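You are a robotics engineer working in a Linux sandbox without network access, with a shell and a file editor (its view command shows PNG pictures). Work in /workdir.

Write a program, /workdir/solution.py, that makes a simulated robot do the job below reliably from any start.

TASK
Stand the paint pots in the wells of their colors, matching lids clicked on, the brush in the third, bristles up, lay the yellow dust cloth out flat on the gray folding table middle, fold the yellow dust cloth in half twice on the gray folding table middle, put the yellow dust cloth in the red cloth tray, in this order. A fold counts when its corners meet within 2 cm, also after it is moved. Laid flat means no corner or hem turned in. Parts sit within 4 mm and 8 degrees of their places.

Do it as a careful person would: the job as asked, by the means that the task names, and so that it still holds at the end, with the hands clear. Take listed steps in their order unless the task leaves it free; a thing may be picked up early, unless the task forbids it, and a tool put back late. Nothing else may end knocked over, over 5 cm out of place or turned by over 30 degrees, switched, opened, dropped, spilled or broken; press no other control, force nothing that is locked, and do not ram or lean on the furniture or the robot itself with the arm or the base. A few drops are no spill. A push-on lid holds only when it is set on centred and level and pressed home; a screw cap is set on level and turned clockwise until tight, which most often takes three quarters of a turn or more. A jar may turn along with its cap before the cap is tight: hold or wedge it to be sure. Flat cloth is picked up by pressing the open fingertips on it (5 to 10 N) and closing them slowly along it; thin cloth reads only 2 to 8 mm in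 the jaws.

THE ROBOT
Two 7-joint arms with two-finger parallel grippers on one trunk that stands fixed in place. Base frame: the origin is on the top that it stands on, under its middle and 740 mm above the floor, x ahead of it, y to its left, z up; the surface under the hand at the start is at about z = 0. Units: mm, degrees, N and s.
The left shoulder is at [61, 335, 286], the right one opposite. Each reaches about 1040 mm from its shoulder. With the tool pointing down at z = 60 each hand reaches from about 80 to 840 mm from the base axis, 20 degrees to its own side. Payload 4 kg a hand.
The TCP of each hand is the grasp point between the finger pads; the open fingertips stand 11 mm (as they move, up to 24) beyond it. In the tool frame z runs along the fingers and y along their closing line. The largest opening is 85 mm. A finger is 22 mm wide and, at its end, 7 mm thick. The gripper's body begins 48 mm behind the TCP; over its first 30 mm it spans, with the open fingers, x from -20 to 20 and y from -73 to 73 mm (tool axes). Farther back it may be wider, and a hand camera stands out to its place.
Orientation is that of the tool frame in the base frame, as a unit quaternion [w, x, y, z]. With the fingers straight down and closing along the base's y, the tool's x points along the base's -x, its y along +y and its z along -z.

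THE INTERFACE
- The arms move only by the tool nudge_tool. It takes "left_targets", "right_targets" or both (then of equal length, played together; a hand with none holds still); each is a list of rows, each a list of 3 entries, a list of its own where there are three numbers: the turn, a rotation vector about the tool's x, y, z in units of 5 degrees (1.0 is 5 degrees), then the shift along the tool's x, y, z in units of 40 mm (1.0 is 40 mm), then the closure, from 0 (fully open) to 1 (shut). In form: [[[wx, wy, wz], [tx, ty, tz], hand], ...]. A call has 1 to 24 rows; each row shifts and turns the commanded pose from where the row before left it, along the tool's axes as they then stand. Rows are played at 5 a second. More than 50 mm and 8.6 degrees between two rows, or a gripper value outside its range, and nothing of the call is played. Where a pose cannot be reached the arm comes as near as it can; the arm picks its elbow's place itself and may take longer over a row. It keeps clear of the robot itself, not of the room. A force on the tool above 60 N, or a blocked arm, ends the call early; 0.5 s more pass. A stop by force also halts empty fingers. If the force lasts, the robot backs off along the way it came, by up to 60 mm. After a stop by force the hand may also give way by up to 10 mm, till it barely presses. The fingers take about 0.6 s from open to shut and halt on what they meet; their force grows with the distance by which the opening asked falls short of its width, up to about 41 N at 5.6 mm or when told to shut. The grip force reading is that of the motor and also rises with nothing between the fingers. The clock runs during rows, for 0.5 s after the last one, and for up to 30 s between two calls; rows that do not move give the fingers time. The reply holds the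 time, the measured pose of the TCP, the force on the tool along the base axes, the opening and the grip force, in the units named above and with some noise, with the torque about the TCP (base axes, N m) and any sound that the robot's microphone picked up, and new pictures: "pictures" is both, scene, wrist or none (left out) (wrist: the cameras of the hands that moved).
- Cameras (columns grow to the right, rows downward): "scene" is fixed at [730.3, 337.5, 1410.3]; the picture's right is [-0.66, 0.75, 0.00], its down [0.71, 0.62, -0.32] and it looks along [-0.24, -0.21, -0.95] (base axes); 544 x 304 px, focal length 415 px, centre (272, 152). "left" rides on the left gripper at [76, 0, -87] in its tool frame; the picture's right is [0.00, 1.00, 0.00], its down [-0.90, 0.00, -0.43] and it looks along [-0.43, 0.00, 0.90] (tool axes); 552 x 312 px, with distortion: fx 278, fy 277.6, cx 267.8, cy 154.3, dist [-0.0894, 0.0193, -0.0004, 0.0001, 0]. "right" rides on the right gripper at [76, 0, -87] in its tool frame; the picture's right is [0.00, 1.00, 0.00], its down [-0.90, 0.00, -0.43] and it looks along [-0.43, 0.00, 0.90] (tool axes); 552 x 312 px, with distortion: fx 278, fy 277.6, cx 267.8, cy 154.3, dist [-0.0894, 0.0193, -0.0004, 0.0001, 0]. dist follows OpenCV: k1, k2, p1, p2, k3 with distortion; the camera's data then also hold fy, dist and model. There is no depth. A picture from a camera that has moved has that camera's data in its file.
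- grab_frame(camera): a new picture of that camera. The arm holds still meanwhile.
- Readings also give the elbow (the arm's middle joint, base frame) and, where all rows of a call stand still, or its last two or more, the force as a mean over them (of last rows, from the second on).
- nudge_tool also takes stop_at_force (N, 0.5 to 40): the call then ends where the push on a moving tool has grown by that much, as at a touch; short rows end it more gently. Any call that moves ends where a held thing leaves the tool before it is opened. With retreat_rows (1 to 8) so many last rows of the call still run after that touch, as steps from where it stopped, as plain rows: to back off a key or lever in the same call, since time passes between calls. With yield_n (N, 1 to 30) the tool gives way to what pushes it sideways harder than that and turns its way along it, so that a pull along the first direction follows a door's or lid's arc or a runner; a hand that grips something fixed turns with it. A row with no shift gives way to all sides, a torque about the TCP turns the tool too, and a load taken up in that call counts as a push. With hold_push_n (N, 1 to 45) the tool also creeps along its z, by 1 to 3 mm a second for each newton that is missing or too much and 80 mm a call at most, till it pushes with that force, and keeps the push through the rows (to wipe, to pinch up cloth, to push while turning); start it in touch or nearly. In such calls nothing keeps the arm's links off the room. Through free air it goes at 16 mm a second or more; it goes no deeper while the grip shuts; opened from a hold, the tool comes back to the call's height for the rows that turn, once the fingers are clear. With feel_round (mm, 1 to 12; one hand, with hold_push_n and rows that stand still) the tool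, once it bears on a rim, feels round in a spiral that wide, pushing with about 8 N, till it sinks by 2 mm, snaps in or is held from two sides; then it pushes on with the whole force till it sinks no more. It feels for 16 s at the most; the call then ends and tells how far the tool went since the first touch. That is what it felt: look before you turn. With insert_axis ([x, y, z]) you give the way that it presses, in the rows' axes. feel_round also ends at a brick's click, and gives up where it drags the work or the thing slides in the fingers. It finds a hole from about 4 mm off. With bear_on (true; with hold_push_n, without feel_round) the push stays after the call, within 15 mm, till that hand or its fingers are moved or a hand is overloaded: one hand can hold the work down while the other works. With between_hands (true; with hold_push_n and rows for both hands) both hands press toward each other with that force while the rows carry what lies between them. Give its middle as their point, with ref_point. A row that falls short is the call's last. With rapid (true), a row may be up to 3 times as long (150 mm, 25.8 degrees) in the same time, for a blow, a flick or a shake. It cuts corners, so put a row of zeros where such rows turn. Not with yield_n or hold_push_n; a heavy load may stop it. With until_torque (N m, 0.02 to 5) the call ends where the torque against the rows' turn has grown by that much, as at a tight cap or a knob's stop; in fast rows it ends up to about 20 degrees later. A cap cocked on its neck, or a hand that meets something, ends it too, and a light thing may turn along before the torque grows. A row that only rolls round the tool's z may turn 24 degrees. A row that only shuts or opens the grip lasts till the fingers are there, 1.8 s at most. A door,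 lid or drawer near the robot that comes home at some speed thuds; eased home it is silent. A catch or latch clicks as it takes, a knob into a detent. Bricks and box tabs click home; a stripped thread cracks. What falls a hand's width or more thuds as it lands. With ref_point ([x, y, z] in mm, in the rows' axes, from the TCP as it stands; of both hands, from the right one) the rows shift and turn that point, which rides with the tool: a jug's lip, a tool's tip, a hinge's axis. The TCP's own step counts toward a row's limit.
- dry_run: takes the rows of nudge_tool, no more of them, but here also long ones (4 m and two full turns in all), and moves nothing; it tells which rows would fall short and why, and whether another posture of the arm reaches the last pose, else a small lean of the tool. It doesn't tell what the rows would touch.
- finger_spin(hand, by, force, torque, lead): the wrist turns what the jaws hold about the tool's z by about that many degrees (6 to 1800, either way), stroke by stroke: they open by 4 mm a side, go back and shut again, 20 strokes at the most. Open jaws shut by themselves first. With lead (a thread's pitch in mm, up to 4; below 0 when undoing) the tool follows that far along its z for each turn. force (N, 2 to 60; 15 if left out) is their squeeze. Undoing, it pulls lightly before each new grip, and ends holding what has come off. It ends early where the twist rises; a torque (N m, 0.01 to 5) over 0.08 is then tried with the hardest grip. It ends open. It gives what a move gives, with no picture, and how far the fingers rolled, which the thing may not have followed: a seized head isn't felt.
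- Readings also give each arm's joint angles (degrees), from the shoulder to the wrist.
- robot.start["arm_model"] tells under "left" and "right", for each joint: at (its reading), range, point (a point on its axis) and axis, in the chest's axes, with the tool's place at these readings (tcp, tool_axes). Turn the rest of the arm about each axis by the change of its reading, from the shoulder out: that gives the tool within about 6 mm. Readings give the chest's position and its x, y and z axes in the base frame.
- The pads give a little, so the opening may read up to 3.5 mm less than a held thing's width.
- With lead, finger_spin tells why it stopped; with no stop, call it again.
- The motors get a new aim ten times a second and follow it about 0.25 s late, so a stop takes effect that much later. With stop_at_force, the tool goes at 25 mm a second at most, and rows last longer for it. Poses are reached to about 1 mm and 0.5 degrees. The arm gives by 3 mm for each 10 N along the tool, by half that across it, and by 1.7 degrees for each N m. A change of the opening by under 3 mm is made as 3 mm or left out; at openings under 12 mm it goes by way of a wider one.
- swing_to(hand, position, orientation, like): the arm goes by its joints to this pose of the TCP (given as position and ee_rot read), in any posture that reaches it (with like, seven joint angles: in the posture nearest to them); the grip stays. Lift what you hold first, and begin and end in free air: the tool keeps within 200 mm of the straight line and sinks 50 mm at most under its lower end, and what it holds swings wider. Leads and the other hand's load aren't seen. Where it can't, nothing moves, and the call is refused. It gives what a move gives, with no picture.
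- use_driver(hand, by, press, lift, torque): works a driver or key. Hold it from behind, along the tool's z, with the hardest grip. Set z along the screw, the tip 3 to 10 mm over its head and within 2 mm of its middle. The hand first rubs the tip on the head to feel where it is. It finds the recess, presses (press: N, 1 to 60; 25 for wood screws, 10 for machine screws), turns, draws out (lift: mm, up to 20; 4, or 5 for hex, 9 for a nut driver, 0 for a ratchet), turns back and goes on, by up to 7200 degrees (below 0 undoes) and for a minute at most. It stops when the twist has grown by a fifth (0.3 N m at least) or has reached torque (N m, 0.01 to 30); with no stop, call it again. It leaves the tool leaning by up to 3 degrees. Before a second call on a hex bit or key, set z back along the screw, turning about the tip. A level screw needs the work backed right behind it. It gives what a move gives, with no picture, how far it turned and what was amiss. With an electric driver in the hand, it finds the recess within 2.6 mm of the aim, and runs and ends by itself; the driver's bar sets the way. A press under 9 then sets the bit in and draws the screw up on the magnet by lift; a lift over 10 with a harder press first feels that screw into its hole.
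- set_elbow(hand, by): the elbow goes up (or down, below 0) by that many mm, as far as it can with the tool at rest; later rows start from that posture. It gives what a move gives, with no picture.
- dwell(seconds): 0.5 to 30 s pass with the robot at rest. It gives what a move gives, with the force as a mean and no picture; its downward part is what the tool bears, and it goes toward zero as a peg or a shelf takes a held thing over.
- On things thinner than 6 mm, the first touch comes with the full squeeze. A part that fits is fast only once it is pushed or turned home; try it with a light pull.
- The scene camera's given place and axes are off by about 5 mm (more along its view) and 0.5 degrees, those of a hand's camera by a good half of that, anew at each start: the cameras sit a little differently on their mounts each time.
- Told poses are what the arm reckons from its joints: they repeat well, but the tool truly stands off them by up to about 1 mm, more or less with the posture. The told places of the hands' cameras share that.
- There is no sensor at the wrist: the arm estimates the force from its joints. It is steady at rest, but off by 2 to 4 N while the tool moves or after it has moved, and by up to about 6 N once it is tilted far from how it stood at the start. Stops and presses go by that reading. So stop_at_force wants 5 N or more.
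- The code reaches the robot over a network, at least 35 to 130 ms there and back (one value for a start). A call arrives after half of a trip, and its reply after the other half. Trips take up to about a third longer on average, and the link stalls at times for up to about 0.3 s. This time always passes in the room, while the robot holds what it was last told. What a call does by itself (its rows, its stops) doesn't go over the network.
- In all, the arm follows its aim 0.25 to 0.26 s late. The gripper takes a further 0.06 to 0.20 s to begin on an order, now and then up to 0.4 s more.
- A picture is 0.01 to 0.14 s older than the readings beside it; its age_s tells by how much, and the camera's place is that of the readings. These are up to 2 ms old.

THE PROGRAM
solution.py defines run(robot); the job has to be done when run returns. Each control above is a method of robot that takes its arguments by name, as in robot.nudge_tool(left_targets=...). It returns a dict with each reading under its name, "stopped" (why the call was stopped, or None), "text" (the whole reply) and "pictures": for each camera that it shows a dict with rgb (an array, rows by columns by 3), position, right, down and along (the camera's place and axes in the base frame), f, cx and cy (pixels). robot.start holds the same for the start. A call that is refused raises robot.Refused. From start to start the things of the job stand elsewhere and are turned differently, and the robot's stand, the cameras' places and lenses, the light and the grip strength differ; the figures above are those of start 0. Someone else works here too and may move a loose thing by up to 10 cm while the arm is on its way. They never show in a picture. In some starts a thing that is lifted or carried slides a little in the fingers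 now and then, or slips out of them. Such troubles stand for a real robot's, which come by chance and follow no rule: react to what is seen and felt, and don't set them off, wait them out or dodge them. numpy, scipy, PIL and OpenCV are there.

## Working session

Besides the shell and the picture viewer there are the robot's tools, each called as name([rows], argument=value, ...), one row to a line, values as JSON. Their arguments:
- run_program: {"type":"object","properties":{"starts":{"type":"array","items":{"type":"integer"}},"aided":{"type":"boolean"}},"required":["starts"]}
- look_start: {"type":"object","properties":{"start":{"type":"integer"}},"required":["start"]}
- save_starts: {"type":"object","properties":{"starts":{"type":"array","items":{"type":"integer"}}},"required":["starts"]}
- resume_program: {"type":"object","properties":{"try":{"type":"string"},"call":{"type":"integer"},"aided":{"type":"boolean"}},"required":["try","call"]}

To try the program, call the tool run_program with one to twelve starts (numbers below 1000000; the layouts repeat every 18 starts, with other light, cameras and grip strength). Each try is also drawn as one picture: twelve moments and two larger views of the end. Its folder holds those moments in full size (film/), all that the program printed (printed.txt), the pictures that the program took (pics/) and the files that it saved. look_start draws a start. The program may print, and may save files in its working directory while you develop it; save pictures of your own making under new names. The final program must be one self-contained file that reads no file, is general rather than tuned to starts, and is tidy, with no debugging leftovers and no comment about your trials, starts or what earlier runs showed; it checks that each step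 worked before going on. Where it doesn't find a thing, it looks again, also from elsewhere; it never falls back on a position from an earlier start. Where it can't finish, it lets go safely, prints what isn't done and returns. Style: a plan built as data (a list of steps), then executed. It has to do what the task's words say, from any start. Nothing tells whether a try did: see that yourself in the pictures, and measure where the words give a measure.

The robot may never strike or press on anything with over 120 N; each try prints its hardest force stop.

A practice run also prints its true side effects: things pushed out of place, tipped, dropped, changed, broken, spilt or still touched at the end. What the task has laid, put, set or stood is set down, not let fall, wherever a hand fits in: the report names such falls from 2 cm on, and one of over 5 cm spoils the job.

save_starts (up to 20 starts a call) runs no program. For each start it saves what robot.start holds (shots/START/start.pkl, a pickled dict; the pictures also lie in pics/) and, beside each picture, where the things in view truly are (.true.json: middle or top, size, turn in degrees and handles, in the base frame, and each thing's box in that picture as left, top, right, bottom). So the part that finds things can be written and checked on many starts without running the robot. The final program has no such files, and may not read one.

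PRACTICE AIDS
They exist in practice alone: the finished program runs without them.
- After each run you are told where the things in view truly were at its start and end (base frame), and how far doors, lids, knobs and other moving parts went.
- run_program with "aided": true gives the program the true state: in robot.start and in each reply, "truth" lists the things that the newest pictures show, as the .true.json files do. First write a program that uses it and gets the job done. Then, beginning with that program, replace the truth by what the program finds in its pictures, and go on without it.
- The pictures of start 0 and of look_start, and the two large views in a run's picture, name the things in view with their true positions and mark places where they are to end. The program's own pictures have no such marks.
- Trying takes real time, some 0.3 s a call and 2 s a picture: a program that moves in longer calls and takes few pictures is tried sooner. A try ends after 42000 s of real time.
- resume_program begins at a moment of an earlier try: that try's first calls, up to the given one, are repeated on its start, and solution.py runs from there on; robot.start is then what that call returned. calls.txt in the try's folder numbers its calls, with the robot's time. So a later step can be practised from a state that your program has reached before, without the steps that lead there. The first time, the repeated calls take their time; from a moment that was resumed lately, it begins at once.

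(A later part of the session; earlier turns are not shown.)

run_program(starts=[36,37,38,39,40,59,43,44,63,50,52,53], aided=true)

```text
start 36: the program ran to its end; ended at 761 s after 460 calls; force stops 1, the hardest at 80 N; side effects: none; picture: runs/020_start36/film.png
truly, at the start (base frame, mm): cream paint pot middle [584.0, 293.0, 25.0], turned 178.0 degrees; green paint pot middle [469.0, 229.0, 25.0], turned 10.0 degrees; stubby touch-up brush middle [456.0, 111.0, 46.0], turned -176.0 degrees; cream pot lid middle [551.0, 454.0, 7.0], turned -146.0 degrees; green pot lid middle [432.0, 329.0, 7.0], turned -97.0 degrees; yellow dust cloth middle [228.0, 26.0, 18.0], its own corners [[260.0, 78.0, 1.0], [122.0, 89.0, 7.0], [182.0, -81.0, 1.0], [369.0, -51.0, 1.0]], 33% lying open; gray folding table middle top [200.0, 100.0, 0.0], turned 180.0 degrees; red cloth tray inside top [512.0, -107.0, 4.0], turned -164.0 degrees; red cloth tray middle [512.0, -107.0, 15.0], turned -164.0 degrees; pot holder middle [600.0, 134.0, 11.0], turned 180.0 degrees
truly, at the end (base frame, mm): stubby touch-up brush middle [536.0, 125.0, 51.0], turned -176.0 degrees; cream pot lid middle [663.0, 125.0, 54.0], turned -144.0 degrees; green pot lid middle [597.0, 124.0, 54.0], turned -97.0 degrees; yellow dust cloth middle [247.0, 61.0, 3.0], its own corners [[198.0, 214.0, 3.0], [144.0, -58.0, 6.0], [146.0, -65.0, 1.0], [196.0, 208.0, 1.0]], 51% lying open; gray folding table middle top [200.0, 100.0, 0.0], turned 180.0 degrees; red cloth tray inside top [512.0, -107.0, 4.0], turned -164.0 degrees; red cloth tray middle [512.0, -107.0, 15.0], turned -164.0 degrees; pot holder middle [601.0, 134.0, 11.0], turned 180.0 degrees
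truly, parts that move: glue gun trigger slides from 0 (shut) to 12 (open) mm: -0 at the start, -0 to -0 on the way, -0 at the end
green pot: the green pot is not where it was
green pot: the green pot slipped from the fingers
fold the cloth in half: the first fold is not true
fold the cloth in half again: the first fold is not true
CAP

start 37: the program ran to its end; ended at 762 s after 427 calls; force stops 0; side effects: none; picture: runs/020_start37/film.png
truly, at the start (base frame, mm): cream paint pot middle [561.0, 241.0, 25.0], turned -164.0 degrees; green paint pot middle [575.0, 332.0, 25.0], turned 8.0 degrees; stubby touch-up brush middle [436.0, 114.0, 46.0], turned 163.0 degrees; cream pot lid middle [421.0, 229.0, 7.0], turned 91.0 degrees; green pot lid middle [471.0, 317.0, 7.0], turned 130.0 degrees; yellow dust cloth middle [276.0, 95.0, 21.0], its own corners [[304.0, 162.0, 1.0], [173.0, 184.0, 11.0], [199.0, -11.0, 3.0], [414.0, 54.0, 1.0]], 32% lying open; gray folding table middle top [200.0, 100.0, 0.0], turned -180.0 degrees; red cloth tray inside top [490.0, -77.0, 4.0], turned 152.0 degrees; red cloth tray middle [490.0, -77.0, 15.0], turned 152.0 degrees; pot holder middle [600.0, 134.0, 11.0], turned -180.0 degrees
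truly, at the end (base frame, mm): stubby touch-up brush middle [537.0, 127.0, 51.0], turned 164.0 degrees; cream pot lid middle [661.0, 127.0, 54.0], turned 93.0 degrees; green pot lid middle [597.0, 127.0, 54.0], turned 133.0 degrees; yellow dust cloth middle [243.0, 120.0, 2.0], its own corners [[273.0, -88.0, 8.0], [457.0, 116.0, 2.0], [176.0, 287.0, 1.0], [31.0, 139.0, 5.0]], 92% lying open; gray folding table middle top [200.0, 100.0, 0.0], turned -180.0 degrees; red cloth tray inside top [490.0, -77.0, 4.0], turned 152.0 degrees; shop rag middle [474.0, -552.0, 143.0], its own corners [[371.0, -485.0, 143.0], [377.0, -623.0, 143.0], [573.0, -615.0, 143.0], [567.0, -478.0, 145.0]], 100% lying open; glue gun trigger middle [267.0, -644.0, 162.0], slid to -0.0 (shut 0.0, open 12.0); hot glue gun middle [284.0, -674.0, 162.0], turned 90.0 degrees; red cloth tray middle [490.0, -77.0, 15.0], turned 152.0 degrees
truly, parts that move: glue gun trigger slides from 0 (shut) to 12 (open) mm: -0 at the start, -0 to -0 on the way, -0 at the end
fold the cloth in half: the first fold is not true
CAP

start 38: the program ran to its end; ended at 760 s after 422 calls; force stops 0; side effects: touch cloth is still touched; picture: runs/020_start38/film.png
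truly, at the start (base frame, mm): cream paint pot middle [397.0, 222.0, 25.0], turned -90.0 degrees; green paint pot middle [470.0, 255.0, 25.0], turned -31.0 degrees; stubby touch-up brush middle [395.0, 141.0, 46.0], turned -159.0 degrees; cream pot lid middle [440.0, 340.0, 7.0], turned 50.0 degrees; green pot lid middle [337.0, 314.0, 7.0], turned 76.0 degrees; yellow dust cloth middle [203.0, 98.0, 17.0], its own corners [[250.0, 155.0, 1.0], [116.0, 188.0, 1.0], [115.0, 32.0, 1.0], [340.0, 14.0, 15.0]], 36% lying open; gray folding table middle top [150.0, 100.0, 0.0], turned 180.0 degrees; red cloth tray inside top [497.0, -89.0, 4.0], turned -153.0 degrees; red cloth tray middle [497.0, -89.0, 15.0], turned -153.0 degrees; pot holder middle [550.0, 134.0, 11.0], turned 180.0 degrees
truly, at the end (base frame, mm): stubby touch-up brush middle [486.0, 126.0, 51.0], turned -158.0 degrees; cream pot lid middle [611.0, 126.0, 54.0], turned 50.0 degrees; green pot lid middle [545.0, 127.0, 54.0], turned 80.0 degrees; yellow dust cloth middle [324.0, -55.0, 175.0], its own corners [[439.0, 22.0, 294.0], [201.0, -116.0, 282.0], [207.0, -128.0, 13.0], [438.0, 21.0, 18.0]], 10% lying open; gray folding table middle top [150.0, 100.0, 0.0], turned 180.0 degrees; red cloth tray inside top [497.0, -89.0, 4.0], turned -153.0 degrees; red cloth tray middle [497.0, -89.0, 15.0], turned -153.0 degrees; pot holder middle [550.0, 134.0, 11.0], turned 180.0 degrees
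truly, parts that move: glue gun trigger slides from 0 (shut) to 12 (open) mm: -0 at the start, -0 to -0 on the way, -0 at the end
fold the cloth in half: the middles of the cloth's sides could not be taken
CAP

start 39: the program ran to its end; ended at 763 s after 413 calls; force stops 0; side effects: none; picture: runs/020_start39/film.png
truly, at the start (base frame, mm): cream paint pot middle [507.0, 161.0, 25.0], turned -177.0 degrees; green paint pot middle [485.0, 370.0, 25.0], turned 168.0 degrees; stubby touch-up brush middle [471.0, 43.0, 46.0], turned 165.0 degrees; cream pot lid middle [535.0, 293.0, 7.0], turned 157.0 degrees; green pot lid middle [651.0, 368.0, 7.0], turned 125.0 degrees; yellow dust cloth middle [299.0, -15.0, 22.0], its own corners [[340.0, 35.0, 1.0], [207.0, 53.0, 1.0], [223.0, -98.0, 2.0], [419.0, -72.0, 36.0]], 32% lying open; red cloth tray inside top [528.0, -96.0, 4.0], turned 177.0 degrees; red cloth tray middle [528.0, -96.0, 15.0], turned 177.0 degrees; pot holder middle [650.0, 84.0, 11.0], turned 180.0 degrees
truly, at the end (base frame, mm): stubby touch-up brush middle [586.0, 76.0, 51.0], turned 170.0 degrees; cream pot lid middle [713.0, 76.0, 54.0], turned 162.0 degrees; green pot lid middle [645.0, 77.0, 54.0], turned 118.0 degrees; yellow dust cloth middle [269.0, 79.0, 2.0], its own corners [[104.0, 218.0, 1.0], [103.0, -55.0, 3.0], [415.0, -45.0, 1.0], [438.0, 216.0, 1.0]], 99% lying open; gray folding table middle top [250.0, 50.0, 0.0], turned 180.0 degrees; red cloth tray inside top [528.0, -96.0, 4.0], turned 177.0 degrees; pot holder middle [651.0, 84.0, 11.0], turned 180.0 degrees; shop rag middle [523.0, -602.0, 143.0], its own corners [[420.0, -535.0, 143.0], [426.0, -673.0, 143.0], [623.0, -665.0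, 143.0], [617.0, -528.0, 145.0]], 100% lying open; red cloth tray middle [528.0, -96.0, 15.0], turned 177.0 degrees; hot glue gun middle [334.0, -724.0, 162.0], turned 90.0 degrees
fold the cloth in half again: the second fold is not true
CAP

start 40: the program ran to its end; ended at 764 s after 403 calls; force stops 0; side effects: none; picture: runs/020_start40/film.png
truly, at the start (base frame, mm): cream paint pot middle [623.0, 383.0, 25.0], turned 22.0 degrees; green paint pot middle [291.0, 362.0, 25.0], turned -105.0 degrees; stubby touch-up brush middle [427.0, 136.0, 46.0], turned 159.0 degrees; cream pot lid middle [462.0, 297.0, 7.0], turned -90.0 degrees; green pot lid middle [458.0, 447.0, 7.0], turned 153.0 degrees; yellow dust cloth middle [247.0, 175.0, 22.0], its own corners [[306.0, 220.0, 1.0], [190.0, 243.0, 1.0], [138.0, 98.0, 2.0], [353.0, 108.0, 1.0]], 31% lying open; gray folding table middle top [200.0, 150.0, 0.0], turned 180.0 degrees; red cloth tray inside top [605.0, 20.0, 4.0], turned 180.0 degrees; red cloth tray middle [605.0, 20.0, 15.0], turned 180.0 degrees; pot holder middle [600.0, 184.0, 11.0], turned 180.0 degrees
truly, at the end (base frame, mm): cream paint pot middle [663.0, 175.0, 30.0], turned 17.0 degrees; green paint pot middle [597.0, 176.0, 30.0], turned -113.0 degrees; stubby touch-up brush middle [535.0, 175.0, 51.0], turned 157.0 degrees; cream pot lid middle [663.0, 175.0, 54.0], turned -85.0 degrees; green pot lid middle [597.0, 176.0, 54.0], turned 152.0 degrees; yellow dust cloth middle [214.0, 119.0, 2.0], its own corners [[257.0, 320.0, 1.0], [11.0, 198.0, 1.0], [168.0, -64.0, 15.0], [412.0, 46.0, 6.0]], 97% lying open; gray folding table middle top [200.0, 150.0, 0.0], turned 180.0 degrees; red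 cloth tray inside top [605.0, 20.0, 4.0], turned 180.0 degrees; shop rag middle [473.0, -502.0, 143.0], its own corners [[370.0, -435.0, 143.0], [376.0, -573.0, 143.0], [573.0, -565.0, 143.0], [567.0, -428.0, 145.0]], 100% lying open; red cloth tray middle [605.0, 20.0, 15.0], turned 180.0 degrees; glue gun trigger middle [267.0, -594.0, 162.0], slid to -0.0 (shut 0.0, open 12.0); pot holder middle [601.0, 184.0, 11.0], turned 180.0 degrees; hot glue gun middle [284.0, -624.0, 162.0], turned 90.0 degrees; glue gun plug middle [530.0, -740.0, 190.0], turned -90.0 degrees
truly, parts that move: glue gun trigger slides from 0 (shut) to 12 (open) mm: -0 at the start, -0 to -0 on the way, -0 at the end
lay the cloth out flat: the cloth does not come to lie flat
CAP

start 59: the program ran to its end; ended at 760 s after 425 calls; force stops 0; side effects: touch cloth is still touched; picture: runs/020_start59/film.png
truly, at the start (base frame, mm): cream paint pot middle [645.0, 364.0, 25.0], turned 3.0 degrees; green paint pot middle [636.0, 174.0, 25.0], turned -71.0 degrees; stubby touch-up brush middle [504.0, 130.0, 46.0], turned -176.0 degrees; cream pot lid middle [628.0, 258.0, 7.0], turned -178.0 degrees; green pot lid middle [415.0, 322.0, 7.0], turned 129.0 degrees; yellow dust cloth middle [239.0, -48.0, 25.0], its own corners [[271.0, 24.0, 1.0], [135.0, -8.0, 1.0], [191.0, -119.0, 2.0], [361.0, -88.0, 1.0]], 26% lying open; gray folding table middle top [250.0, 50.0, 0.0], turned 180.0 degrees; red cloth tray inside top [621.0, -118.0, 4.0], turned -156.0 degrees; red cloth tray middle [621.0, -118.0, 15.0], turned -156.0 degrees; pot holder middle [650.0, 84.0, 11.0], turned 180.0 degrees
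truly, at the end (base frame, mm): stubby touch-up brush middle [587.0, 76.0, 51.0], turned 179.0 degrees; cream pot lid middle [712.0, 75.0, 54.0], turned -171.0 degrees; green pot lid middle [646.0, 75.0, 54.0], turned 130.0 degrees; yellow dust cloth middle [250.0, 55.0, 2.0], its own corners [[389.0, 134.0, 3.0], [114.0, 136.0, 2.0], [110.0, 133.0, 1.0], [387.0, 134.0, 1.0]], 51% lying open; gray folding table middle top [250.0, 50.0, 0.0], turned 180.0 degrees; red cloth tray inside top [621.0, -118.0, 4.0], turned -156.0 degrees; red cloth tray middle [621.0, -118.0, 15.0], turned -156.0 degrees; pot holder middle [651.0, 84.0, 11.0], turned 180.0 degrees
fold the cloth in half again: the first fold is not true
CAP

start 43: the program ran to its end; ended at 760 s after 435 calls; force stops 0; side effects: touch cloth is still touched; picture: runs/020_start43/film.png
truly, at the start (base frame, mm): cream paint pot middle [652.0, 415.0, 25.0], turned 2.0 degrees; green paint pot middle [452.0, 270.0, 25.0], turned -179.0 degrees; stubby touch-up brush middle [436.0, 136.0, 46.0], turned 163.0 degrees; cream pot lid middle [413.0, 355.0, 7.0], turned 25.0 degrees; green pot lid middle [469.0, 432.0, 7.0], turned -2.0 degrees; yellow dust cloth middle [262.0, 143.0, 20.0], its own corners [[302.0, 202.0, 1.0], [159.0, 209.0, 1.0], [229.0, 52.0, 12.0], [378.0, 88.0, 1.0]], 29% lying open; gray folding table middle top [200.0, 150.0, 0.0], turned 180.0 degrees; red cloth tray inside top [565.0, -28.0, 4.0], turned -157.0 degrees; red cloth tray middle [565.0, -28.0, 15.0], turned -157.0 degrees; pot holder middle [600.0, 184.0, 11.0], turned 180.0 degrees
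truly, at the end (base frame, mm): stubby touch-up brush middle [536.0, 175.0, 51.0], turned 162.0 degrees; cream pot lid middle [662.0, 177.0, 54.0], turned 22.0 degrees; green pot lid middle [596.0, 176.0, 54.0], turned 0.0 degrees; yellow dust cloth middle [216.0, 126.0, 4.0], its own corners [[199.0, 250.0, 3.0], [95.0, 79.0, 3.0], [96.0, 79.0, 1.0], [203.0, 254.0, 1.0]], 39% lying open; gray folding table middle top [200.0, 150.0, 0.0], turned 180.0 degrees; red cloth tray inside top [565.0, -28.0, 4.0], turned -157.0 degrees; red cloth tray middle [565.0, -28.0, 15.0], turned -157.0 degrees; pot holder middle [600.0, 184.0, 11.0], turned 180.0 degrees; folded orange t-shirt middle [-286.0, 138.0, 29.0], turned -179.0 degrees
truly, parts that move: glue gun trigger slides from 0 (shut) to 12 (open) mm: -0 at the start, -0 to -0 on the way, -0 at the end
fold the cloth in half again: the way is barred: an arm fell short
CAP

start 44: the program ran to its end; ended at 761 s after 422 calls; force stops 0; side effects: touch cloth is still touched; picture: runs/020_start44/film.png
truly, at the start (base frame, mm): cream paint pot middle [602.0, 406.0, 25.0], turned 44.0 degrees; green paint pot middle [686.0, 264.0, 25.0], turned -42.0 degrees; stubby touch-up brush middle [436.0, 147.0, 46.0], turned -157.0 degrees; cream pot lid middle [448.0, 277.0, 7.0], turned 145.0 degrees; green pot lid middle [472.0, 361.0, 7.0], turned 161.0 degrees; yellow dust cloth middle [192.0, 86.0, 21.0], its own corners [[229.0, 115.0, 1.0], [79.0, 139.0, 3.0], [118.0, 7.0, 2.0], [324.0, 45.0, 1.0]], 28% lying open; red cloth tray inside top [541.0, -72.0, 4.0], turned -170.0 degrees; red cloth tray middle [541.0, -72.0, 15.0], turned -170.0 degrees; pot holder middle [600.0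, 134.0, 11.0], turned -180.0 degrees
truly, at the end (base frame, mm): stubby touch-up brush middle [537.0, 125.0, 51.0], turned -161.0 degrees; cream pot lid middle [660.0, 125.0, 54.0], turned 139.0 degrees; green pot lid middle [595.0, 126.0, 54.0], turned 145.0 degrees; yellow dust cloth middle [247.0, 74.0, 6.0], its own corners [[382.0, 219.0, 1.0], [108.0, 216.0, 5.0], [110.0, -74.0, 2.0], [387.0, -70.0, 1.0]], 90% lying open; gray folding table middle top [200.0, 100.0, 0.0], turned -180.0 degrees; red cloth tray inside top [541.0, -72.0, 4.0], turned -170.0 degrees; red cloth tray middle [541.0, -72.0, 15.0], turned -170.0 degrees; pot holder middle [601.0, 134.0, 11.0], turned 180.0 degrees; folded orange t-shirt middle [-286.0, 88.0, 29.0], turned -179.0 degrees; folded orange t-shirt middle [-293.0, 70.0, 9.0], turned 179.0 degrees
fold the cloth in half again: the first fold is not true
CAP

start 63: the program ran to its end; ended at 760 s after 411 calls; force stops 0; side effects: touch cloth is still touched; picture: runs/020_start63/film.png
truly, at the start (base frame, mm): cream paint pot middle [346.0, 300.0, 25.0], turned 18.0 degrees; green paint pot middle [488.0, 218.0, 25.0], turned -117.0 degrees; stubby touch-up brush middle [405.0, 117.0, 46.0], turned -158.0 degrees; cream pot lid middle [540.0, 323.0, 7.0], turned -16.0 degrees; green pot lid middle [618.0, 198.0, 7.0], turned -72.0 degrees; yellow dust cloth middle [197.0, 23.0, 20.0], its own corners [[252.0, 67.0, 1.0], [127.0, 72.0, 1.0], [93.0, -15.0, 1.0], [295.0, -97.0, 1.0]], 32% lying open; gray folding table middle top [150.0, 50.0, 0.0], turned -180.0 degrees; red cloth tray inside top [550.0, -118.0, 4.0], turned 177.0 degrees; red cloth tray middle [550.0, -118.0,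 15.0], turned 177.0 degrees; pot holder middle [550.0, 84.0, 11.0], turned -180.0 degrees
truly, at the end (base frame, mm): stubby touch-up brush middle [486.0, 74.0, 51.0], turned -155.0 degrees; cream pot lid middle [613.0, 74.0, 54.0], turned -14.0 degrees; green pot lid middle [545.0, 77.0, 54.0], turned -73.0 degrees; yellow dust cloth middle [228.0, 29.0, 3.0], its own corners [[366.0, 164.0, 1.0], [101.0, 165.0, 1.0], [88.0, -99.0, 1.0], [364.0, -103.0, 1.0]], 83% lying open; gray folding table middle top [150.0, 50.0, 0.0], turned -180.0 degrees; red cloth tray inside top [550.0, -118.0, 4.0], turned 177.0 degrees; pot holder middle [551.0, 84.0, 11.0], turned -180.0 degrees; red cloth tray middle [550.0, -118.0, 15.0], turned 177.0 degrees
fold the cloth in half: the middles of the cloth's sides could not be taken
CAP

start 50: the program ran to its end; ended at 762 s after 428 calls; force stops 0; side effects: none; picture: runs/020_start50/film.png
truly, at the start (base frame, mm): cream paint pot middle [520.0, 325.0, 25.0], turned 148.0 degrees; green paint pot middle [612.0, 319.0, 25.0], turned 138.0 degrees; stubby touch-up brush middle [430.0, 184.0, 46.0], turned -152.0 degrees; cream pot lid middle [524.0, 227.0, 7.0], turned -108.0 degrees; green pot lid middle [449.0, 115.0, 7.0], turned -173.0 degrees; yellow dust cloth middle [222.0, 102.0, 22.0], its own corners [[286.0, 145.0, 1.0], [184.0, 219.0, 14.0], [129.0, 52.0, 12.0], [291.0, -36.0, 1.0]], 29% lying open; red cloth tray inside top [529.0, -94.0, 4.0], turned 144.0 degrees; red cloth tray middle [529.0, -94.0, 15.0], turned 144.0 degrees; pot holder middle [600.0, 134.0, 11.0], turned 180.0 degrees
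truly, at the end (base frame, mm): stubby touch-up brush middle [534.0, 127.0, 51.0], turned -159.0 degrees; cream pot lid middle [661.0, 128.0, 54.0], turned -66.0 degrees; green pot lid middle [595.0, 127.0, 54.0], turned -143.0 degrees; yellow dust cloth middle [238.0, 75.0, 4.0], its own corners [[374.0, 150.0, 2.0], [106.0, 147.0, 7.0], [98.0, 144.0, 1.0], [369.0, 151.0, 1.0]], 48% lying open; gray folding table middle top [200.0, 100.0, 0.0], turned 180.0 degrees; red cloth tray inside top [529.0, -94.0, 4.0], turned 144.0 degrees; shop rag middle [473.0, -552.0, 143.0], its own corners [[370.0, -485.0, 143.0], [376.0, -623.0, 143.0], [573.0, -615.0, 143.0], [567.0, -478.0, 145.0]], 100% lying open; glue gun trigger middle [267.0, -644.0, 162.0], slid to -0.0 (shut 0.0, open 12.0); pot holder middle [600.0, 134.0, 11.0], turned -180.0 degrees; hot glue gun middle [284.0, -674.0, 162.0], turned 90.0 degrees; red cloth tray middle [529.0, -94.0, 15.0], turned 144.0 degrees; glue gun cord middle [414.0, -754.0, 161.0]
truly, parts that move: glue gun trigger slides from 0 (shut) to 12 (open) mm: -0 at the start, -0 to -0 on the way, -0 at the end
CAP

start 52: the program ran to its end; ended at 772 s after 409 calls; force stops 0; side effects: none; picture: runs/020_start52/film.png
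truly, at the start (base frame, mm): cream paint pot middle [508.0, 444.0, 25.0], turned -137.0 degrees; green paint pot middle [653.0, 360.0, 25.0], turned -140.0 degrees; stubby touch-up brush middle [448.0, 133.0, 46.0], turned -179.0 degrees; cream pot lid middle [628.0, 248.0, 7.0], turned -55.0 degrees; green pot lid middle [432.0, 301.0, 7.0], turned -27.0 degrees; yellow dust cloth middle [199.0, 114.0, 21.0], its own corners [[241.0, 183.0, 1.0], [92.0, 144.0, 1.0], [144.0, 35.0, 2.0], [263.0, 131.0, 10.0]], 30% lying open; red cloth tray inside top [479.0, -101.0, 4.0], turned 164.0 degrees; red cloth tray middle [479.0, -101.0, 15.0], turned 164.0 degrees; pot holder middle [600.0, 134.0, 11.0], turned 180.0 degrees
truly, at the end (base frame, mm): cream paint pot middle [661.0, 127.0, 30.0], turned -140.0 degrees; green paint pot middle [596.0, 124.0, 30.0], turned -144.0 degrees; stubby touch-up brush middle [537.0, 125.0, 51.0], turned 179.0 degrees; cream pot lid middle [661.0, 127.0, 54.0], turned -61.0 degrees; green pot lid middle [596.0, 124.0, 54.0], turned -22.0 degrees; yellow dust cloth middle [286.0, 78.0, 3.0], its own corners [[178.0, 253.0, 1.0], [102.0, -10.0, 1.0], [307.0, -69.0, 3.0], [365.0, 181.0, 3.0]], 79% lying open; gray folding table middle top [200.0, 100.0, 0.0], turned 180.0 degrees; red cloth tray inside top [482.0, -106.0, 4.0], turned 165.0 degrees; pot holder middle [600.0, 134.0, 11.0], turned 180.0 degrees; red cloth tray middle [482.0, -106.0, 15.0], turned 165.0 degrees
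lay the cloth out flat: the cloth does not come to lie flat
CAP

start 53: the program ran to its end; ended at 761 s after 439 calls; force stops 0; side effects: touch cloth is still touched; picture: runs/020_start53/film.png
truly, at the start (base frame, mm): cream paint pot middle [489.0, 181.0, 25.0], turned -178.0 degrees; green paint pot middle [454.0, 442.0, 25.0], turned 85.0 degrees; stubby touch-up brush middle [502.0, 97.0, 46.0], turned 153.0 degrees; cream pot lid middle [602.0, 351.0, 7.0], turned 41.0 degrees; green pot lid middle [513.0, 289.0, 7.0], turned 9.0 degrees; yellow dust cloth middle [216.0, 63.0, 19.0], its own corners [[274.0, 103.0, 1.0], [154.0, 156.0, 1.0], [104.0, 18.0, 3.0], [307.0, -66.0, 1.0]], 34% lying open; gray folding table middle top [250.0, 100.0, 0.0], turned -180.0 degrees; red cloth tray inside top [537.0, -73.0, 4.0], turned 155.0 degrees; red cloth tray middle [537.0, -73.0, 15.0], turned 155.0 degrees; pot holder middle [650.0, 134.0, 11.0], turned -180.0 degrees
truly, at the end (base frame, mm): stubby touch-up brush middle [585.0, 126.0, 51.0], turned 153.0 degrees; cream pot lid middle [712.0, 126.0, 54.0], turned 39.0 degrees; green pot lid middle [645.0, 126.0, 54.0], turned 14.0 degrees; yellow dust cloth middle [253.0, 131.0, 116.0], its own corners [[327.0, 239.0, 37.0], [192.0, 6.0, 42.0], [186.0, 9.0, 43.0], [326.0, 240.0, 38.0]], 9% lying open; red cloth tray inside top [537.0, -73.0, 4.0], turned 155.0 degrees; pot holder middle [651.0, 134.0, 11.0], turned -180.0 degrees; red cloth tray middle [537.0, -73.0, 15.0], turned 155.0 degrees
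cream pot: the cream pot slipped from the fingers
cream pot: the cream pot slipped from the fingers
fold the cloth in half: the middles of the cloth's sides could not be taken
fold the cloth in half again: the first fold is not true
CAP
```

```bash
cd /workdir && cat ev.sh && W=170 ./ev.sh 020 36 37 38 39
```

```text
#!/bin/bash
# ev.sh RUN [starts]: condensed events
run=$1; shift
for d in ${@:-$(ls -d runs/${run}_start* | grep -v '\.' | sed 's/.*start//' | sort -n)}; do echo "== $d (L$((d%18))) $(grep VARIANT runs/${run}_start$d/log.txt | cut -c9-)"; grep -E "^(${EVS:-EV}|PRINT|CRASH)" runs/${run}_start$d/log.txt | sed 's/^EV //' | cut -c1-${W:-190}; done
== 36 (L0) 28 -4
PRINT green pot: the green pot is not where it was
PRINT green pot: the green pot slipped from the fingers
195 see share 0.32 sides 168 worst 33 | n42 open 0.33 top 61 z [1,7,1,1] 03:169 12:180 01:139 23:189 02:177 13:284
213 pinch [2.4 2.9] lr o40 2@25 3@34 span 243 cost 2 at [230 100] c-60 | n44 open 0.31 top 59 z [1,6,1,8] 03:141 12:189 01:141 23:167 02:169 13:264
taut at 194 stopped in row 13 (left hand): the force
228 glide [2.4, 2.9] | n45 open 0.86 top 44 z [1,1,1,11] 03:286 12:299 01:272 23:199
244 see share 0.96 sides 21 worst 34 | n47 open 0.96 top 19 z [1,1,1,1] 03:336 12:322 01:274 23:212
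268 pinch [2.4 2.9] lr o40 0@33 1@34 span 243 cost 5 at [210 130] c120 | n49 open 0.86 top 43 z [14,7,1,1] 03:294 12:284 01:275 23:239
278 glide [2.4, 2.9] | n50 open 0.89 top 45 z [21,9,15,1] 03:297 12:285 01:277 23:267
294 see share 1.01 sides 13 worst 6 | n51 open 1.0 top 16 z [1,1,15,1] 03:321 12:335 01:275 23:268
313 pinch [2.4 2.9] rl o40 2@30 3@34 span 243 cost 1 at [230 100] c-45 | n53 open 0.88 top 41 z [1,1,12,8] 03:289 12:297 01:275 23:277
324 glide [2.4, 2.9] | n54 open 0.88 top 43 z [1,1,14,11] 03:288 12:293 01:276 23:274
339 see share 1.01 sides 7 worst 4 | n56 open 1.0 top 7 z [1,1,7,1] 03:332 12:337 01:275 23:273
359 pinch [2.9 2.4] rl o40  span 243 cost 2 at [240  70] c-15 | n58 open 0.88 top 40 z [1,1,6,1] 03:282 12:291 01:276 23:278
366 glide [2.9, 2.4] | n59 open 0.52 top 28 z [1,5,1,1] 03:24 12:19
378 see share 1.04 sides 22 worst 17 | n60 open 0.53 top 18 z [1,5,1,1] 03:24 12:19
PRINT fold the cloth in half: the first fold is not true
389 see share 0.52 sides 107 worst 18 | n62 open 0.53 top 18 z [1,5,1,1] 03:24 12:19
408 pinch [1.6 1.9] lr o40 0@8 2@34 span 243 cost 7 at [210 130] c120 | n64 open 0.49 top 40 z [25,11,1,1] 03:38 12:32
413 put_back  
422 see share 0.52 sides 108 worst 17 | n65 open 0.52 top 21 z [6,4,1,1] 03:29 12:21
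443 pinch [1.6 2.4] lr o40 0@13 2@34 span 235 cost 8 at [210 130] c120 | n67 open 0.49 top 44 z [34,12,1,1] 03:39 12:34
448 put_back  
458 see share 0.51 sides 109 worst 13 | n68 open 0.51 top 24 z [6,6,1,1] 03:27 12:17
479 pinch [2.9 2.4] lr o40 0@37 1@31 span 243 cost 8 at [210 130] c120 | n70 open 0.47 top 43 z [15,16,1,1] 03:46 12:29
490 glide [2.9, 2.4] | n71 open 0.84 top 46 z [15,19,7,1] 03:293 12:297 01:233 23:274
509 see share 0.91 sides 50 worst 28 | n73 open 0.91 top 30 z [1,1,7,1] 03:318 12:334 01:231 23:273
529 pinch [2.9 2.9] rl o40 2@34 3@34 span 243 cost 1 at [230 100] c-45 | n75 open 0.81 top 42 z [2,1,24,10] 03:284 12:299 01:244 23:279
540 glide [2.9, 2.9] | n76 open 0.87 top 43 z [4,1,14,11] 03:287 12:294 01:274 23:272
556 see share 1.01 sides 6 worst 3 | n78 open 1.0 top 6 z [4,1,5,1] 03:332 12:337 01:273 23:276
577 pinch [2.9 2.9] rl o40  span 242 cost 2 at [240  70] c-15 | n80 open 0.86 top 42 z [4,1,5,1] 03:284 12:291 01:274 23:278
584 glide [2.9, 2.9] | n81 open 0.5 top 30 z [4,4,1,1] 03:9 12:7
597 see share 1.04 sides 5 worst 4 | n82 open 0.51 top 16 z [4,3,1,1] 03:8 12:6
632 pat  
637 see share 1.02 sides 4 worst 3 | n83 open 0.52 top 10 z [4,4,1,1] 03:7 12:7
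662 pinch [3.6 4.3] rl o85  span 138 cost 2 at [220 130] c-105 | n85 open 0.39 top 57 z [6,2,1,1] 03:7 12:27
668 put_back  
684 see share 0.98 sides 20 worst 11 | n86 open 0.5 top 23 z [6,3,1,1] 03:5 12:24
PRINT fold the cloth in half again: the first fold is not true
691 see share 0.49 sides 107 worst 11 | n88 open 0.5 top 23 z [6,3,1,1] 03:5 12:24
706 pinch [4.3 1.2] lr o40 3@34 2@33 span 243 cost 6 at [210 130] c120 | n90 open 0.46 top 45 z [21,22,1,10] 03:15 12:25
711 put_back  
720 see share 0.50 sides 106 worst 14 | n91 open 0.5 top 20 z [3,7,1,1] 03:7 12:18
left the tool pinch<g<spread
739 pinch [4.8 0. ] lr o40 3@33 1@20 span 225 cost 7 at [210 130] c120 | n93 open 0.47 top 43 z [18,4,1,7] 03:15 12:7
744 put_back  
753 see share 0.51 sides 109 worst 7 | n94 open 0.51 top 17 z [3,6,1,1] 03:7 12:9
CAP
== 37 (L1) 28 -8
165 see share 0.31 sides 162 worst 63 | n33 open 0.32 top 73 z [1,11,3,1] 03:154 12:197 01:133 23:225 02:202 13:274
183 pinch [2.3 2.7] rl o40 2@34 3@34 span 243 cost 8 at [210 100] c-45 | n35 open 0.3 top 70 z [1,9,9,9] 03:133 12:174 01:133 23:192 02:176 13:251
198 glide [2.3, 2.7] | n36 open 0.88 top 44 z [1,1,12,11] 03:285 12:285 01:270 23:272
214 see share 1.00 sides 3 worst 4 | n38 open 1.0 top 9 z [1,1,1,1] 03:334 12:332 01:270 23:272
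235 pinch [2.7 2.7] rl o40  span 241 cost 12 at [240  70] c-15 | n40 open 0.85 top 42 z [1,1,1,1] 03:271 12:285 01:272 23:278
243 glide [2.7, 2.7] | n41 open 0.51 top 28 z [1,3,1,1] 03:26 12:20
257 see share 1.03 sides 19 worst 15 | n43 open 0.53 top 15 z [1,3,1,1] 03:25 12:20
PRINT fold the cloth in half: the first fold is not true
268 see share 0.52 sides 107 worst 16 | n45 open 0.53 top 15 z [1,3,1,1] 03:25 12:20
287 pinch [1.5 1.5] lr o40 0@11 1@30 span 243 cost 8 at [230 100] c105 | n47 open 0.5 top 38 z [26,27,1,1] 03:36 12:36
292 put_back  
300 see share 0.51 sides 111 worst 13 | n48 open 0.51 top 18 z [1,2,1,1] 03:26 12:28
321 pinch [0.8 1.5] lr o40 0@14 2@34 span 240 cost 9 at [270 130] c-105 | n50 open 0.49 top 38 z [33,4,1,1] 03:38 12:24
326 put_back  
338 see share 0.51 sides 113 worst 10 | n51 open 0.51 top 17 z [7,2,1,1] 03:24 12:22
357 pinch [2.3 2.7] lr o40 0@32 2@36 span 243 cost 9 at [230 100] c105 | n53 open 0.48 top 44 z [14,7,1,1] 03:53 12:34
368 glide [2.3, 2.7] | n54 open 0.85 top 52 z [14,6,1,1] 03:284 12:264 01:234 23:273
384 see share 0.90 sides 34 worst 21 | n55 open 0.89 top 33 z [2,1,3,1] 03:319 12:323 01:222 23:275
406 pinch [2.3 2.7] lr o40 2@35 3@34 span 243 cost 8 at [270 130] c-105 | n57 open 0.78 top 40 z [3,1,11,8] 03:286 12:288 01:237 23:278 02:385 13:385
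417 glide [2.3, 2.7] | n58 open 0.87 top 44 z [6,4,16,10] 03:285 12:292 01:274 23:273
433 see share 0.98 sides 15 worst 17 | n60 open 0.98 top 19 z [6,4,1,1] 03:333 12:335 01:273 23:263
478 pinch [3.  2.3] rl o40 3@35 0@33 span 303 cost 4 at [250 130] c45 | n62 open 0.87 top 43 z [15,4,1,7] 03:332 12:334 01:236 23:228
488 glide [2.7, 2.3] | n63 open 0.86 top 46 z [18,12,1,9] 03:329 12:334 01:226 23:227
509 see share 0.92 sides 38 worst 10 | n65 open 0.92 top 20 z [1,11,1,1] 03:332 12:334 01:205 23:277
526 pinch [2.3 2.3] rl o40 2@33 3@34 span 243 cost 6 at [210 100] c-45 | n67 open 0.8 top 43 z [1,11,12,9] 03:285 12:295 01:206 23:274
537 glide [2.3, 2.3] | n68 open 0.88 top 43 z [8,10,15,11] 03:290 12:294 01:272 23:272
555 see share 1.01 sides 8 worst 11 | n70 open 1.0 top 17 z [8,10,1,1] 03:336 12:335 01:273 23:269
585 pinch [2.3 2.3] rl o40 1@33 2@33 span 303 cost 8 at [250 130] c-30 | n72 open 0.86 top 40 z [8,7,8,1] 03:334 12:339 01:226 23:229
596 glide [2.3, 2.3] | n73 open 0.85 top 44 z [8,11,10,1] 03:336 12:324 01:229 23:231
612 see share 0.96 sides 15 worst 19 | n75 open 0.96 top 25 z [8,1,1,1] 03:337 12:319 01:275 23:276
636 pinch [3.  2.3] lr o40 2@33 3@34 span 243 cost 6 at [230  70] c90 | n77 open 0.89 top 41 z [8,1,13,4] 03:289 12:292 01:274 23:279
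648 glide [3.0, 2.3] | n78 open 0.86 top 45 z [8,27,14,8] 03:286 12:286 01:261 23:256
667 see share 0.94 sides 40 worst 19 | n80 open 0.94 top 25 z [8,20,1,1] 03:319 12:331 01:262 23:234
687 pinch [2.7 1.9] lr o40 2@34 3@56 span 191 cost 5 at [230  40] c75 | n82 open 0.83 top 41 z [8,13,13,1] 03:284 12:294 01:271 23:239
698 glide [2.7, 1.9] | n83 open 0.7 top 45 z [11,2,14,1] 03:205 12:296 01:227 23:253 02:340 13:346
714 see share 0.78 sides 103 worst 15 | n84 open 0.77 top 39 z [11,2,1,1] 03:212 12:336 01:225 23:268 02:381 13:345
734 pinch [2.3 2.3] rl o40 1@34 2@36 span 303 cost 4 at [250 130] c45 | n86 open 0.72 top 43 z [7,11,10,1] 03:227 12:330 01:215 23:221 02:375 13:323
744 glide [2.3, 2.3] | n87 open 0.85 top 44 z [8,10,17,4] 03:334 12:330 01:229 23:218
CAP
== 38 (L2) 23 -4
156 see share 0.35 sides 116 worst 125 | n33 open 0.36 top 57 z [1,1,1,15] 03:168 12:156 01:138 23:226 02:183 13:284
185 pinch [3.  2.2] rl o40 2@35 3@28 span 243 cost 5 at [230 102] c-45 | n35 open 0.35 top 56 z [1,1,8,9] 03:142 12:140 01:138 23:187 02:152 13:260
200 glide [3.0, 2.2] | n36 open 0.88 top 38 z [1,1,5,6] 03:289 12:286 01:273 23:258
222 see share 1.00 sides 1 worst 5 | n38 open 1.0 top 13 z [1,1,13,1] 03:335 12:327 01:271 23:265
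245 pinch [3.  1.5] rl o40  span 241 cost 7 at [210 132] c-30 | n40 open 0.88 top 42 z [1,1,10,1] 03:287 12:285 01:273 23:274
251 put_back  
PRINT fold the cloth in half: the middles of the cloth's sides could not be taken
267 see share 0.90 sides 65 worst 14 | n43 open 0.9 top 22 z [1,1,11,1] 03:262 12:324 01:273 23:272
288 pinch [3. 3.] lr o40 0@33 1@33 span 243 cost 5 at [210 132] c120 | n45 open 0.82 top 41 z [21,9,10,1] 03:245 12:286 01:277 23:275
300 glide [2.2, 3.0] | n46 open 0.88 top 37 z [14,5,8,1] 03:281 12:289 01:273 23:276
317 see share 1.00 sides 13 worst 3 | n48 open 1.0 top 11 z [1,1,8,1] 03:320 12:337 01:276 23:275
338 pinch [3. 3.] rl o40 2@33 3@34 span 243 cost 4 at [230 102] c-60 | n50 open 0.89 top 42 z [1,1,11,8] 03:281 12:293 01:278 23:277
349 glide [3.0, 3.0] | n51 open 0.88 top 38 z [2,1,7,5] 03:286 12:293 01:279 23:267
373 see share 0.99 sides 10 worst 14 | n53 open 1.0 top 17 z [2,1,4,1] 03:333 12:338 01:279 23:267
394 pinch [3. 3.] lr o40 0@32 1@33 span 243 cost 6 at [210 132] c120 | n55 open 0.89 top 41 z [18,7,5,1] 03:284 12:287 01:276 23:277
405 glide [3.0, 3.0] | n56 open 0.88 top 38 z [12,6,3,1] 03:284 12:292 01:270 23:279
424 see share 0.96 sides 37 worst 19 | n58 open 0.96 top 24 z [1,1,3,1] 03:319 12:338 01:263 23:279
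446 pinch [3. 3.] rl o40 2@34 3@36 span 243 cost 4 at [230 102] c-60 | n60 open 0.88 top 40 z [1,1,10,7] 03:280 12:292 01:274 23:279
457 glide [3.0, 3.0] | n61 open 0.89 top 37 z [1,1,7,4] 03:285 12:291 01:275 23:270
480 see share 1.00 sides 5 worst 14 | n63 open 1.0 top 17 z [1,1,3,1] 03:334 12:338 01:275 23:271
499 pinch [3. 3.] lr o40 0@33 1@34 span 243 cost 6 at [210 132] c120 | n65 open 0.9 top 42 z [17,9,4,1] 03:286 12:285 01:274 23:279
510 glide [3.0, 3.0] | n66 open 0.84 top 37 z [12,4,1,1] 03:252 12:253 01:274 23:277
528 see share 0.95 sides 31 worst 9 | n68 open 0.95 top 17 z [1,1,1,1] 03:294 12:303 01:270 23:279
548 pinch [3. 3.] lr o40 0@35 1@34 span 243 cost 7 at [210 132] c120 | n70 open 0.84 top 41 z [11,8,1,1] 03:250 12:251 01:268 23:277
559 glide [3.0, 3.0] | n71 open 0.84 top 36 z [7,3,1,1] 03:252 12:251 01:275 23:277
575 see share 0.94 sides 36 worst 11 | n72 open 0.94 top 16 z [1,1,1,1] 03:294 12:301 01:267 23:278
597 pinch [2.2 2.2] rl o40 2@19 3@22 span 243 cost 4 at [230 102] c-45 | n74 open 0.85 top 43 z [1,1,1,3] 03:272 12:267 01:270 23:271
608 glide [2.2, 2.2] | n75 open 0.85 top 37 z [1,1,1,1] 03:280 12:265 01:273 23:265
632 see share 0.92 sides 36 worst 25 | n77 open 0.93 top 16 z [1,1,1,1] 03:325 12:304 01:271 23:258
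651 pinch [3.  2.2] lr o40 0@32 1@34 span 243 cost 7 at [210 132] c120 | n79 open 0.83 top 42 z [17,7,1,1] 03:285 12:254 01:274 23:267
662 glide [2.2, 2.2] | n80 open 0.85 top 37 z [16,4,1,1] 03:284 12:257 01:277 23:275
680 see share 0.97 sides 16 worst 5 | n82 open 0.97 top 17 z [1,1,1,1] 03:321 12:304 01:276 23:275
700 pinch [2.2 3. ] lr o40 0@35 1@33 span 243 cost 7 at [210 132] c120 | n84 open 0.87 top 41 z [23,7,6,1] 03:275 12:285 01:271 23:275
710 glide [2.2, 3.0] | n85 open 0.84 top 37 z [20,7,1,1] 03:248 12:258 01:277 23:276
730 see share 0.94 sides 33 worst 3 | n87 open 0.95 top 11 z [1,1,1,1] 03:289 12:303 01:272 23:277
753 pinch [2.2 2.2] lr o40 0@33 1@34 span 243 cost 8 at [210 132] c120 | n89 open 0.82 top 40 z [14,7,1,1] 03:245 12:251 01:273 23:279
CAP
== 39 (L3) 28 -4
160 see share 0.32 sides 109 worst 87 | n33 open 0.32 top 71 z [1,1,2,36] 03:138 12:152 01:134 23:201 02:177 13:249
184 pinch [2.8 2.5] lr o40 2@34 3@63 span 161 cost 2 at [270  50] c-90 | n35 open 0.28 top 64 z [1,1,9,48] 03:110 12:134 01:133 23:139 02:149 13:205
197 glide [2.8, 2.5] | n36 open 0.74 top 54 z [1,1,19,44] 03:257 12:288 01:213 23:198 02:360 13:320
214 see share 0.88 sides 60 worst 11 | n37 open 0.86 top 38 z [1,1,1,38] 03:306 12:331 01:224 23:255
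236 pinch [2.5 2.8] lr o40 0@35 1@34 span 243 cost 1 at [250  50] c90 | n39 open 0.84 top 42 z [11,8,1,30] 03:277 12:284 01:228 23:264
249 glide [2.5, 2.8] | n40 open 0.89 top 44 z [11,11,1,1] 03:290 12:287 01:271 23:274
266 see share 1.01 sides 4 worst 3 | n42 open 1.0 top 7 z [1,1,1,1] 03:335 12:336 01:273 23:274
284 pinch [2.8 2.8] lr o40  span 243 cost 2 at [250  50] c-90 | n44 open 0.88 top 41 z [1,1,1,1] 03:291 12:291 01:276 23:274
291 glide [2.8, 2.8] | n45 open 0.51 top 31 z [2,3,1,1] 03:7 12:5
327 see share 1.03 sides 5 worst 2 | n47 open 0.52 top 10 z [2,3,1,1] 03:7 12:5
364 pat  
368 see share 1.03 sides 5 worst 3 | n48 open 0.53 top 7 z [2,3,1,1] 03:6 12:5
385 pinch [4.5 7.2] lr o85  span 138 cost 1 at [250  50] c15 | n50 open 0.38 top 59 z [2,3,1,1] 03:5 12:11
392 glide [4.5, 6.8] | n51 open 0.24 top 43 z [1,2,1,6] SPREAD 31 T[0, 1] OB,IT,OT-IB [[8,-5],[-20,9],[-9,2]]
405 see share 1.02 sides 24 worst 8 | n53 open 0.27 top 26 z [1,2,1,7] SPREAD 30 T[0, 1] OB,IT,OT-IB [[7,-4],[-20,9],[-10,2]]
PRINT fold the cloth in half again: the second fold is not true
414 see share 0.26 sides 166 worst 10 | n55 open 0.27 top 26 z [1,2,1,7] SPREAD 30 T[0, 1] OB,IT,OT-IB [[7,-4],[-20,9],[-10,2]]
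439 pinch [7.2 4. ] lr o40 0@114 2@33 span 123 cost 3 at [250  20] c90 | n57 open 0.22 top 50 z [1,10,10,14] SPREAD 66 T[0, 1] OB,IT,OT-IB [[16,1],[-33,44],[-22,37]]
451 glide [7.2, 4.0] | n58 open 0.22 top 47 z [1,1,10,14] SPREAD 36 T[0, 1] OB,IT,OT-IB [[7,9],[-26,-3],[-13,-10]]
468 see share 0.28 sides 178 worst 7 | n59 open 0.29 top 36 z [1,1,1,3] SPREAD 52 T[0, 1] OB,IT,OT-IB [[12,6],[-18,-37],[-5,-35]]
494 pinch [6.5 2.8] lr o40 3@4 0@102 span 96 cost 8 at [270  50] c-105 | n61 open 0.23 top 49 z [2,23,15,18] SPREAD 43 T[0, 1] OB,IT,OT-IB [[13,0],[-25,-15],[-6,-18]]
505 glide [4.0, 2.8] | n62 open 0.42 top 51 z [3,12,8,1] 03:9 12:19
520 see share 0.47 sides 117 worst 21 | n63 open 0.46 top 27 z [3,4,3,1] 03:8 12:19
538 pinch [2.8 2. ] lr o40 3@27 1@54 span 173 cost 4 at [270  50] c90 | n65 open 0.43 top 43 z [15,15,16,1] 03:25 12:16
550 glide [2.8, 2.0] | n66 open 0.7 top 42 z [14,1,1,1] 03:288 12:265 01:220 23:202 02:346 13:349
566 see share 0.80 sides 69 worst 27 | n67 open 0.81 top 30 z [1,2,1,1] 03:335 12:260 01:248 23:212
586 pinch [4.  2.8] lr o40 2@26 3@34 span 243 cost 1 at [270  50] c-105 | n69 open 0.72 top 43 z [1,2,15,10] 03:289 12:235 01:251 23:205 02:360 13:330
taut at 213 stopped in row 6 (left hand): the force 
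599 glide [4.0, 2.8] | n70 open 0.75 top 48 z [1,4,14,10] 03:285 12:247 01:263 23:205 02:352 13:353
611 see share 0.86 sides 32 worst 22 | n71 open 0.87 top 28 z [1,4,1,1] 03:335 12:262 01:265 23:209
636 pinch [2.8 2.5] lr o40 0@34 1@33 span 243 cost 1 at [250  50] c90 | n73 open 0.78 top 41 z [13,10,1,1] 03:295 12:238 01:260 23:210 02:342 13:364
648 glide [2.8, 2.5] | n74 open 0.85 top 47 z [16,14,1,1] 03:296 12:275 01:265 23:243
662 see share 0.93 sides 25 worst 20 | n75 open 0.94 top 30 z [1,1,1,1] 03:334 12:318 01:253 23:247
683 pinch [2.8 2.8] rl o40 3@32 0@34 span 303 cost 3 at [270  80] c90 | n77 open 0.83 top 40 z [9,1,1,9] 03:331 12:330 01:216 23:225
694 glide [2.8, 2.8] | n78 open 0.83 top 44 z [18,3,1,12] 03:330 12:316 01:234 23:210
708 see share 0.99 sides 6 worst 17 | n79 open 0.97 top 30 z [1,3,1,1] 03:332 12:318 01:265 23:250
742 pinch [2.8 2.8] lr o40 3@34 0@34 span 303 cost 4 at [270  80] c90 | n81 open 0.84 top 41 z [8,4,1,7] 03:333 12:314 01:225 23:218
752 glide [2.8, 2.8] | n82 open 0.83 top 45 z [13,3,3,12] 03:333 12:315 01:227 23:213
CAP
```

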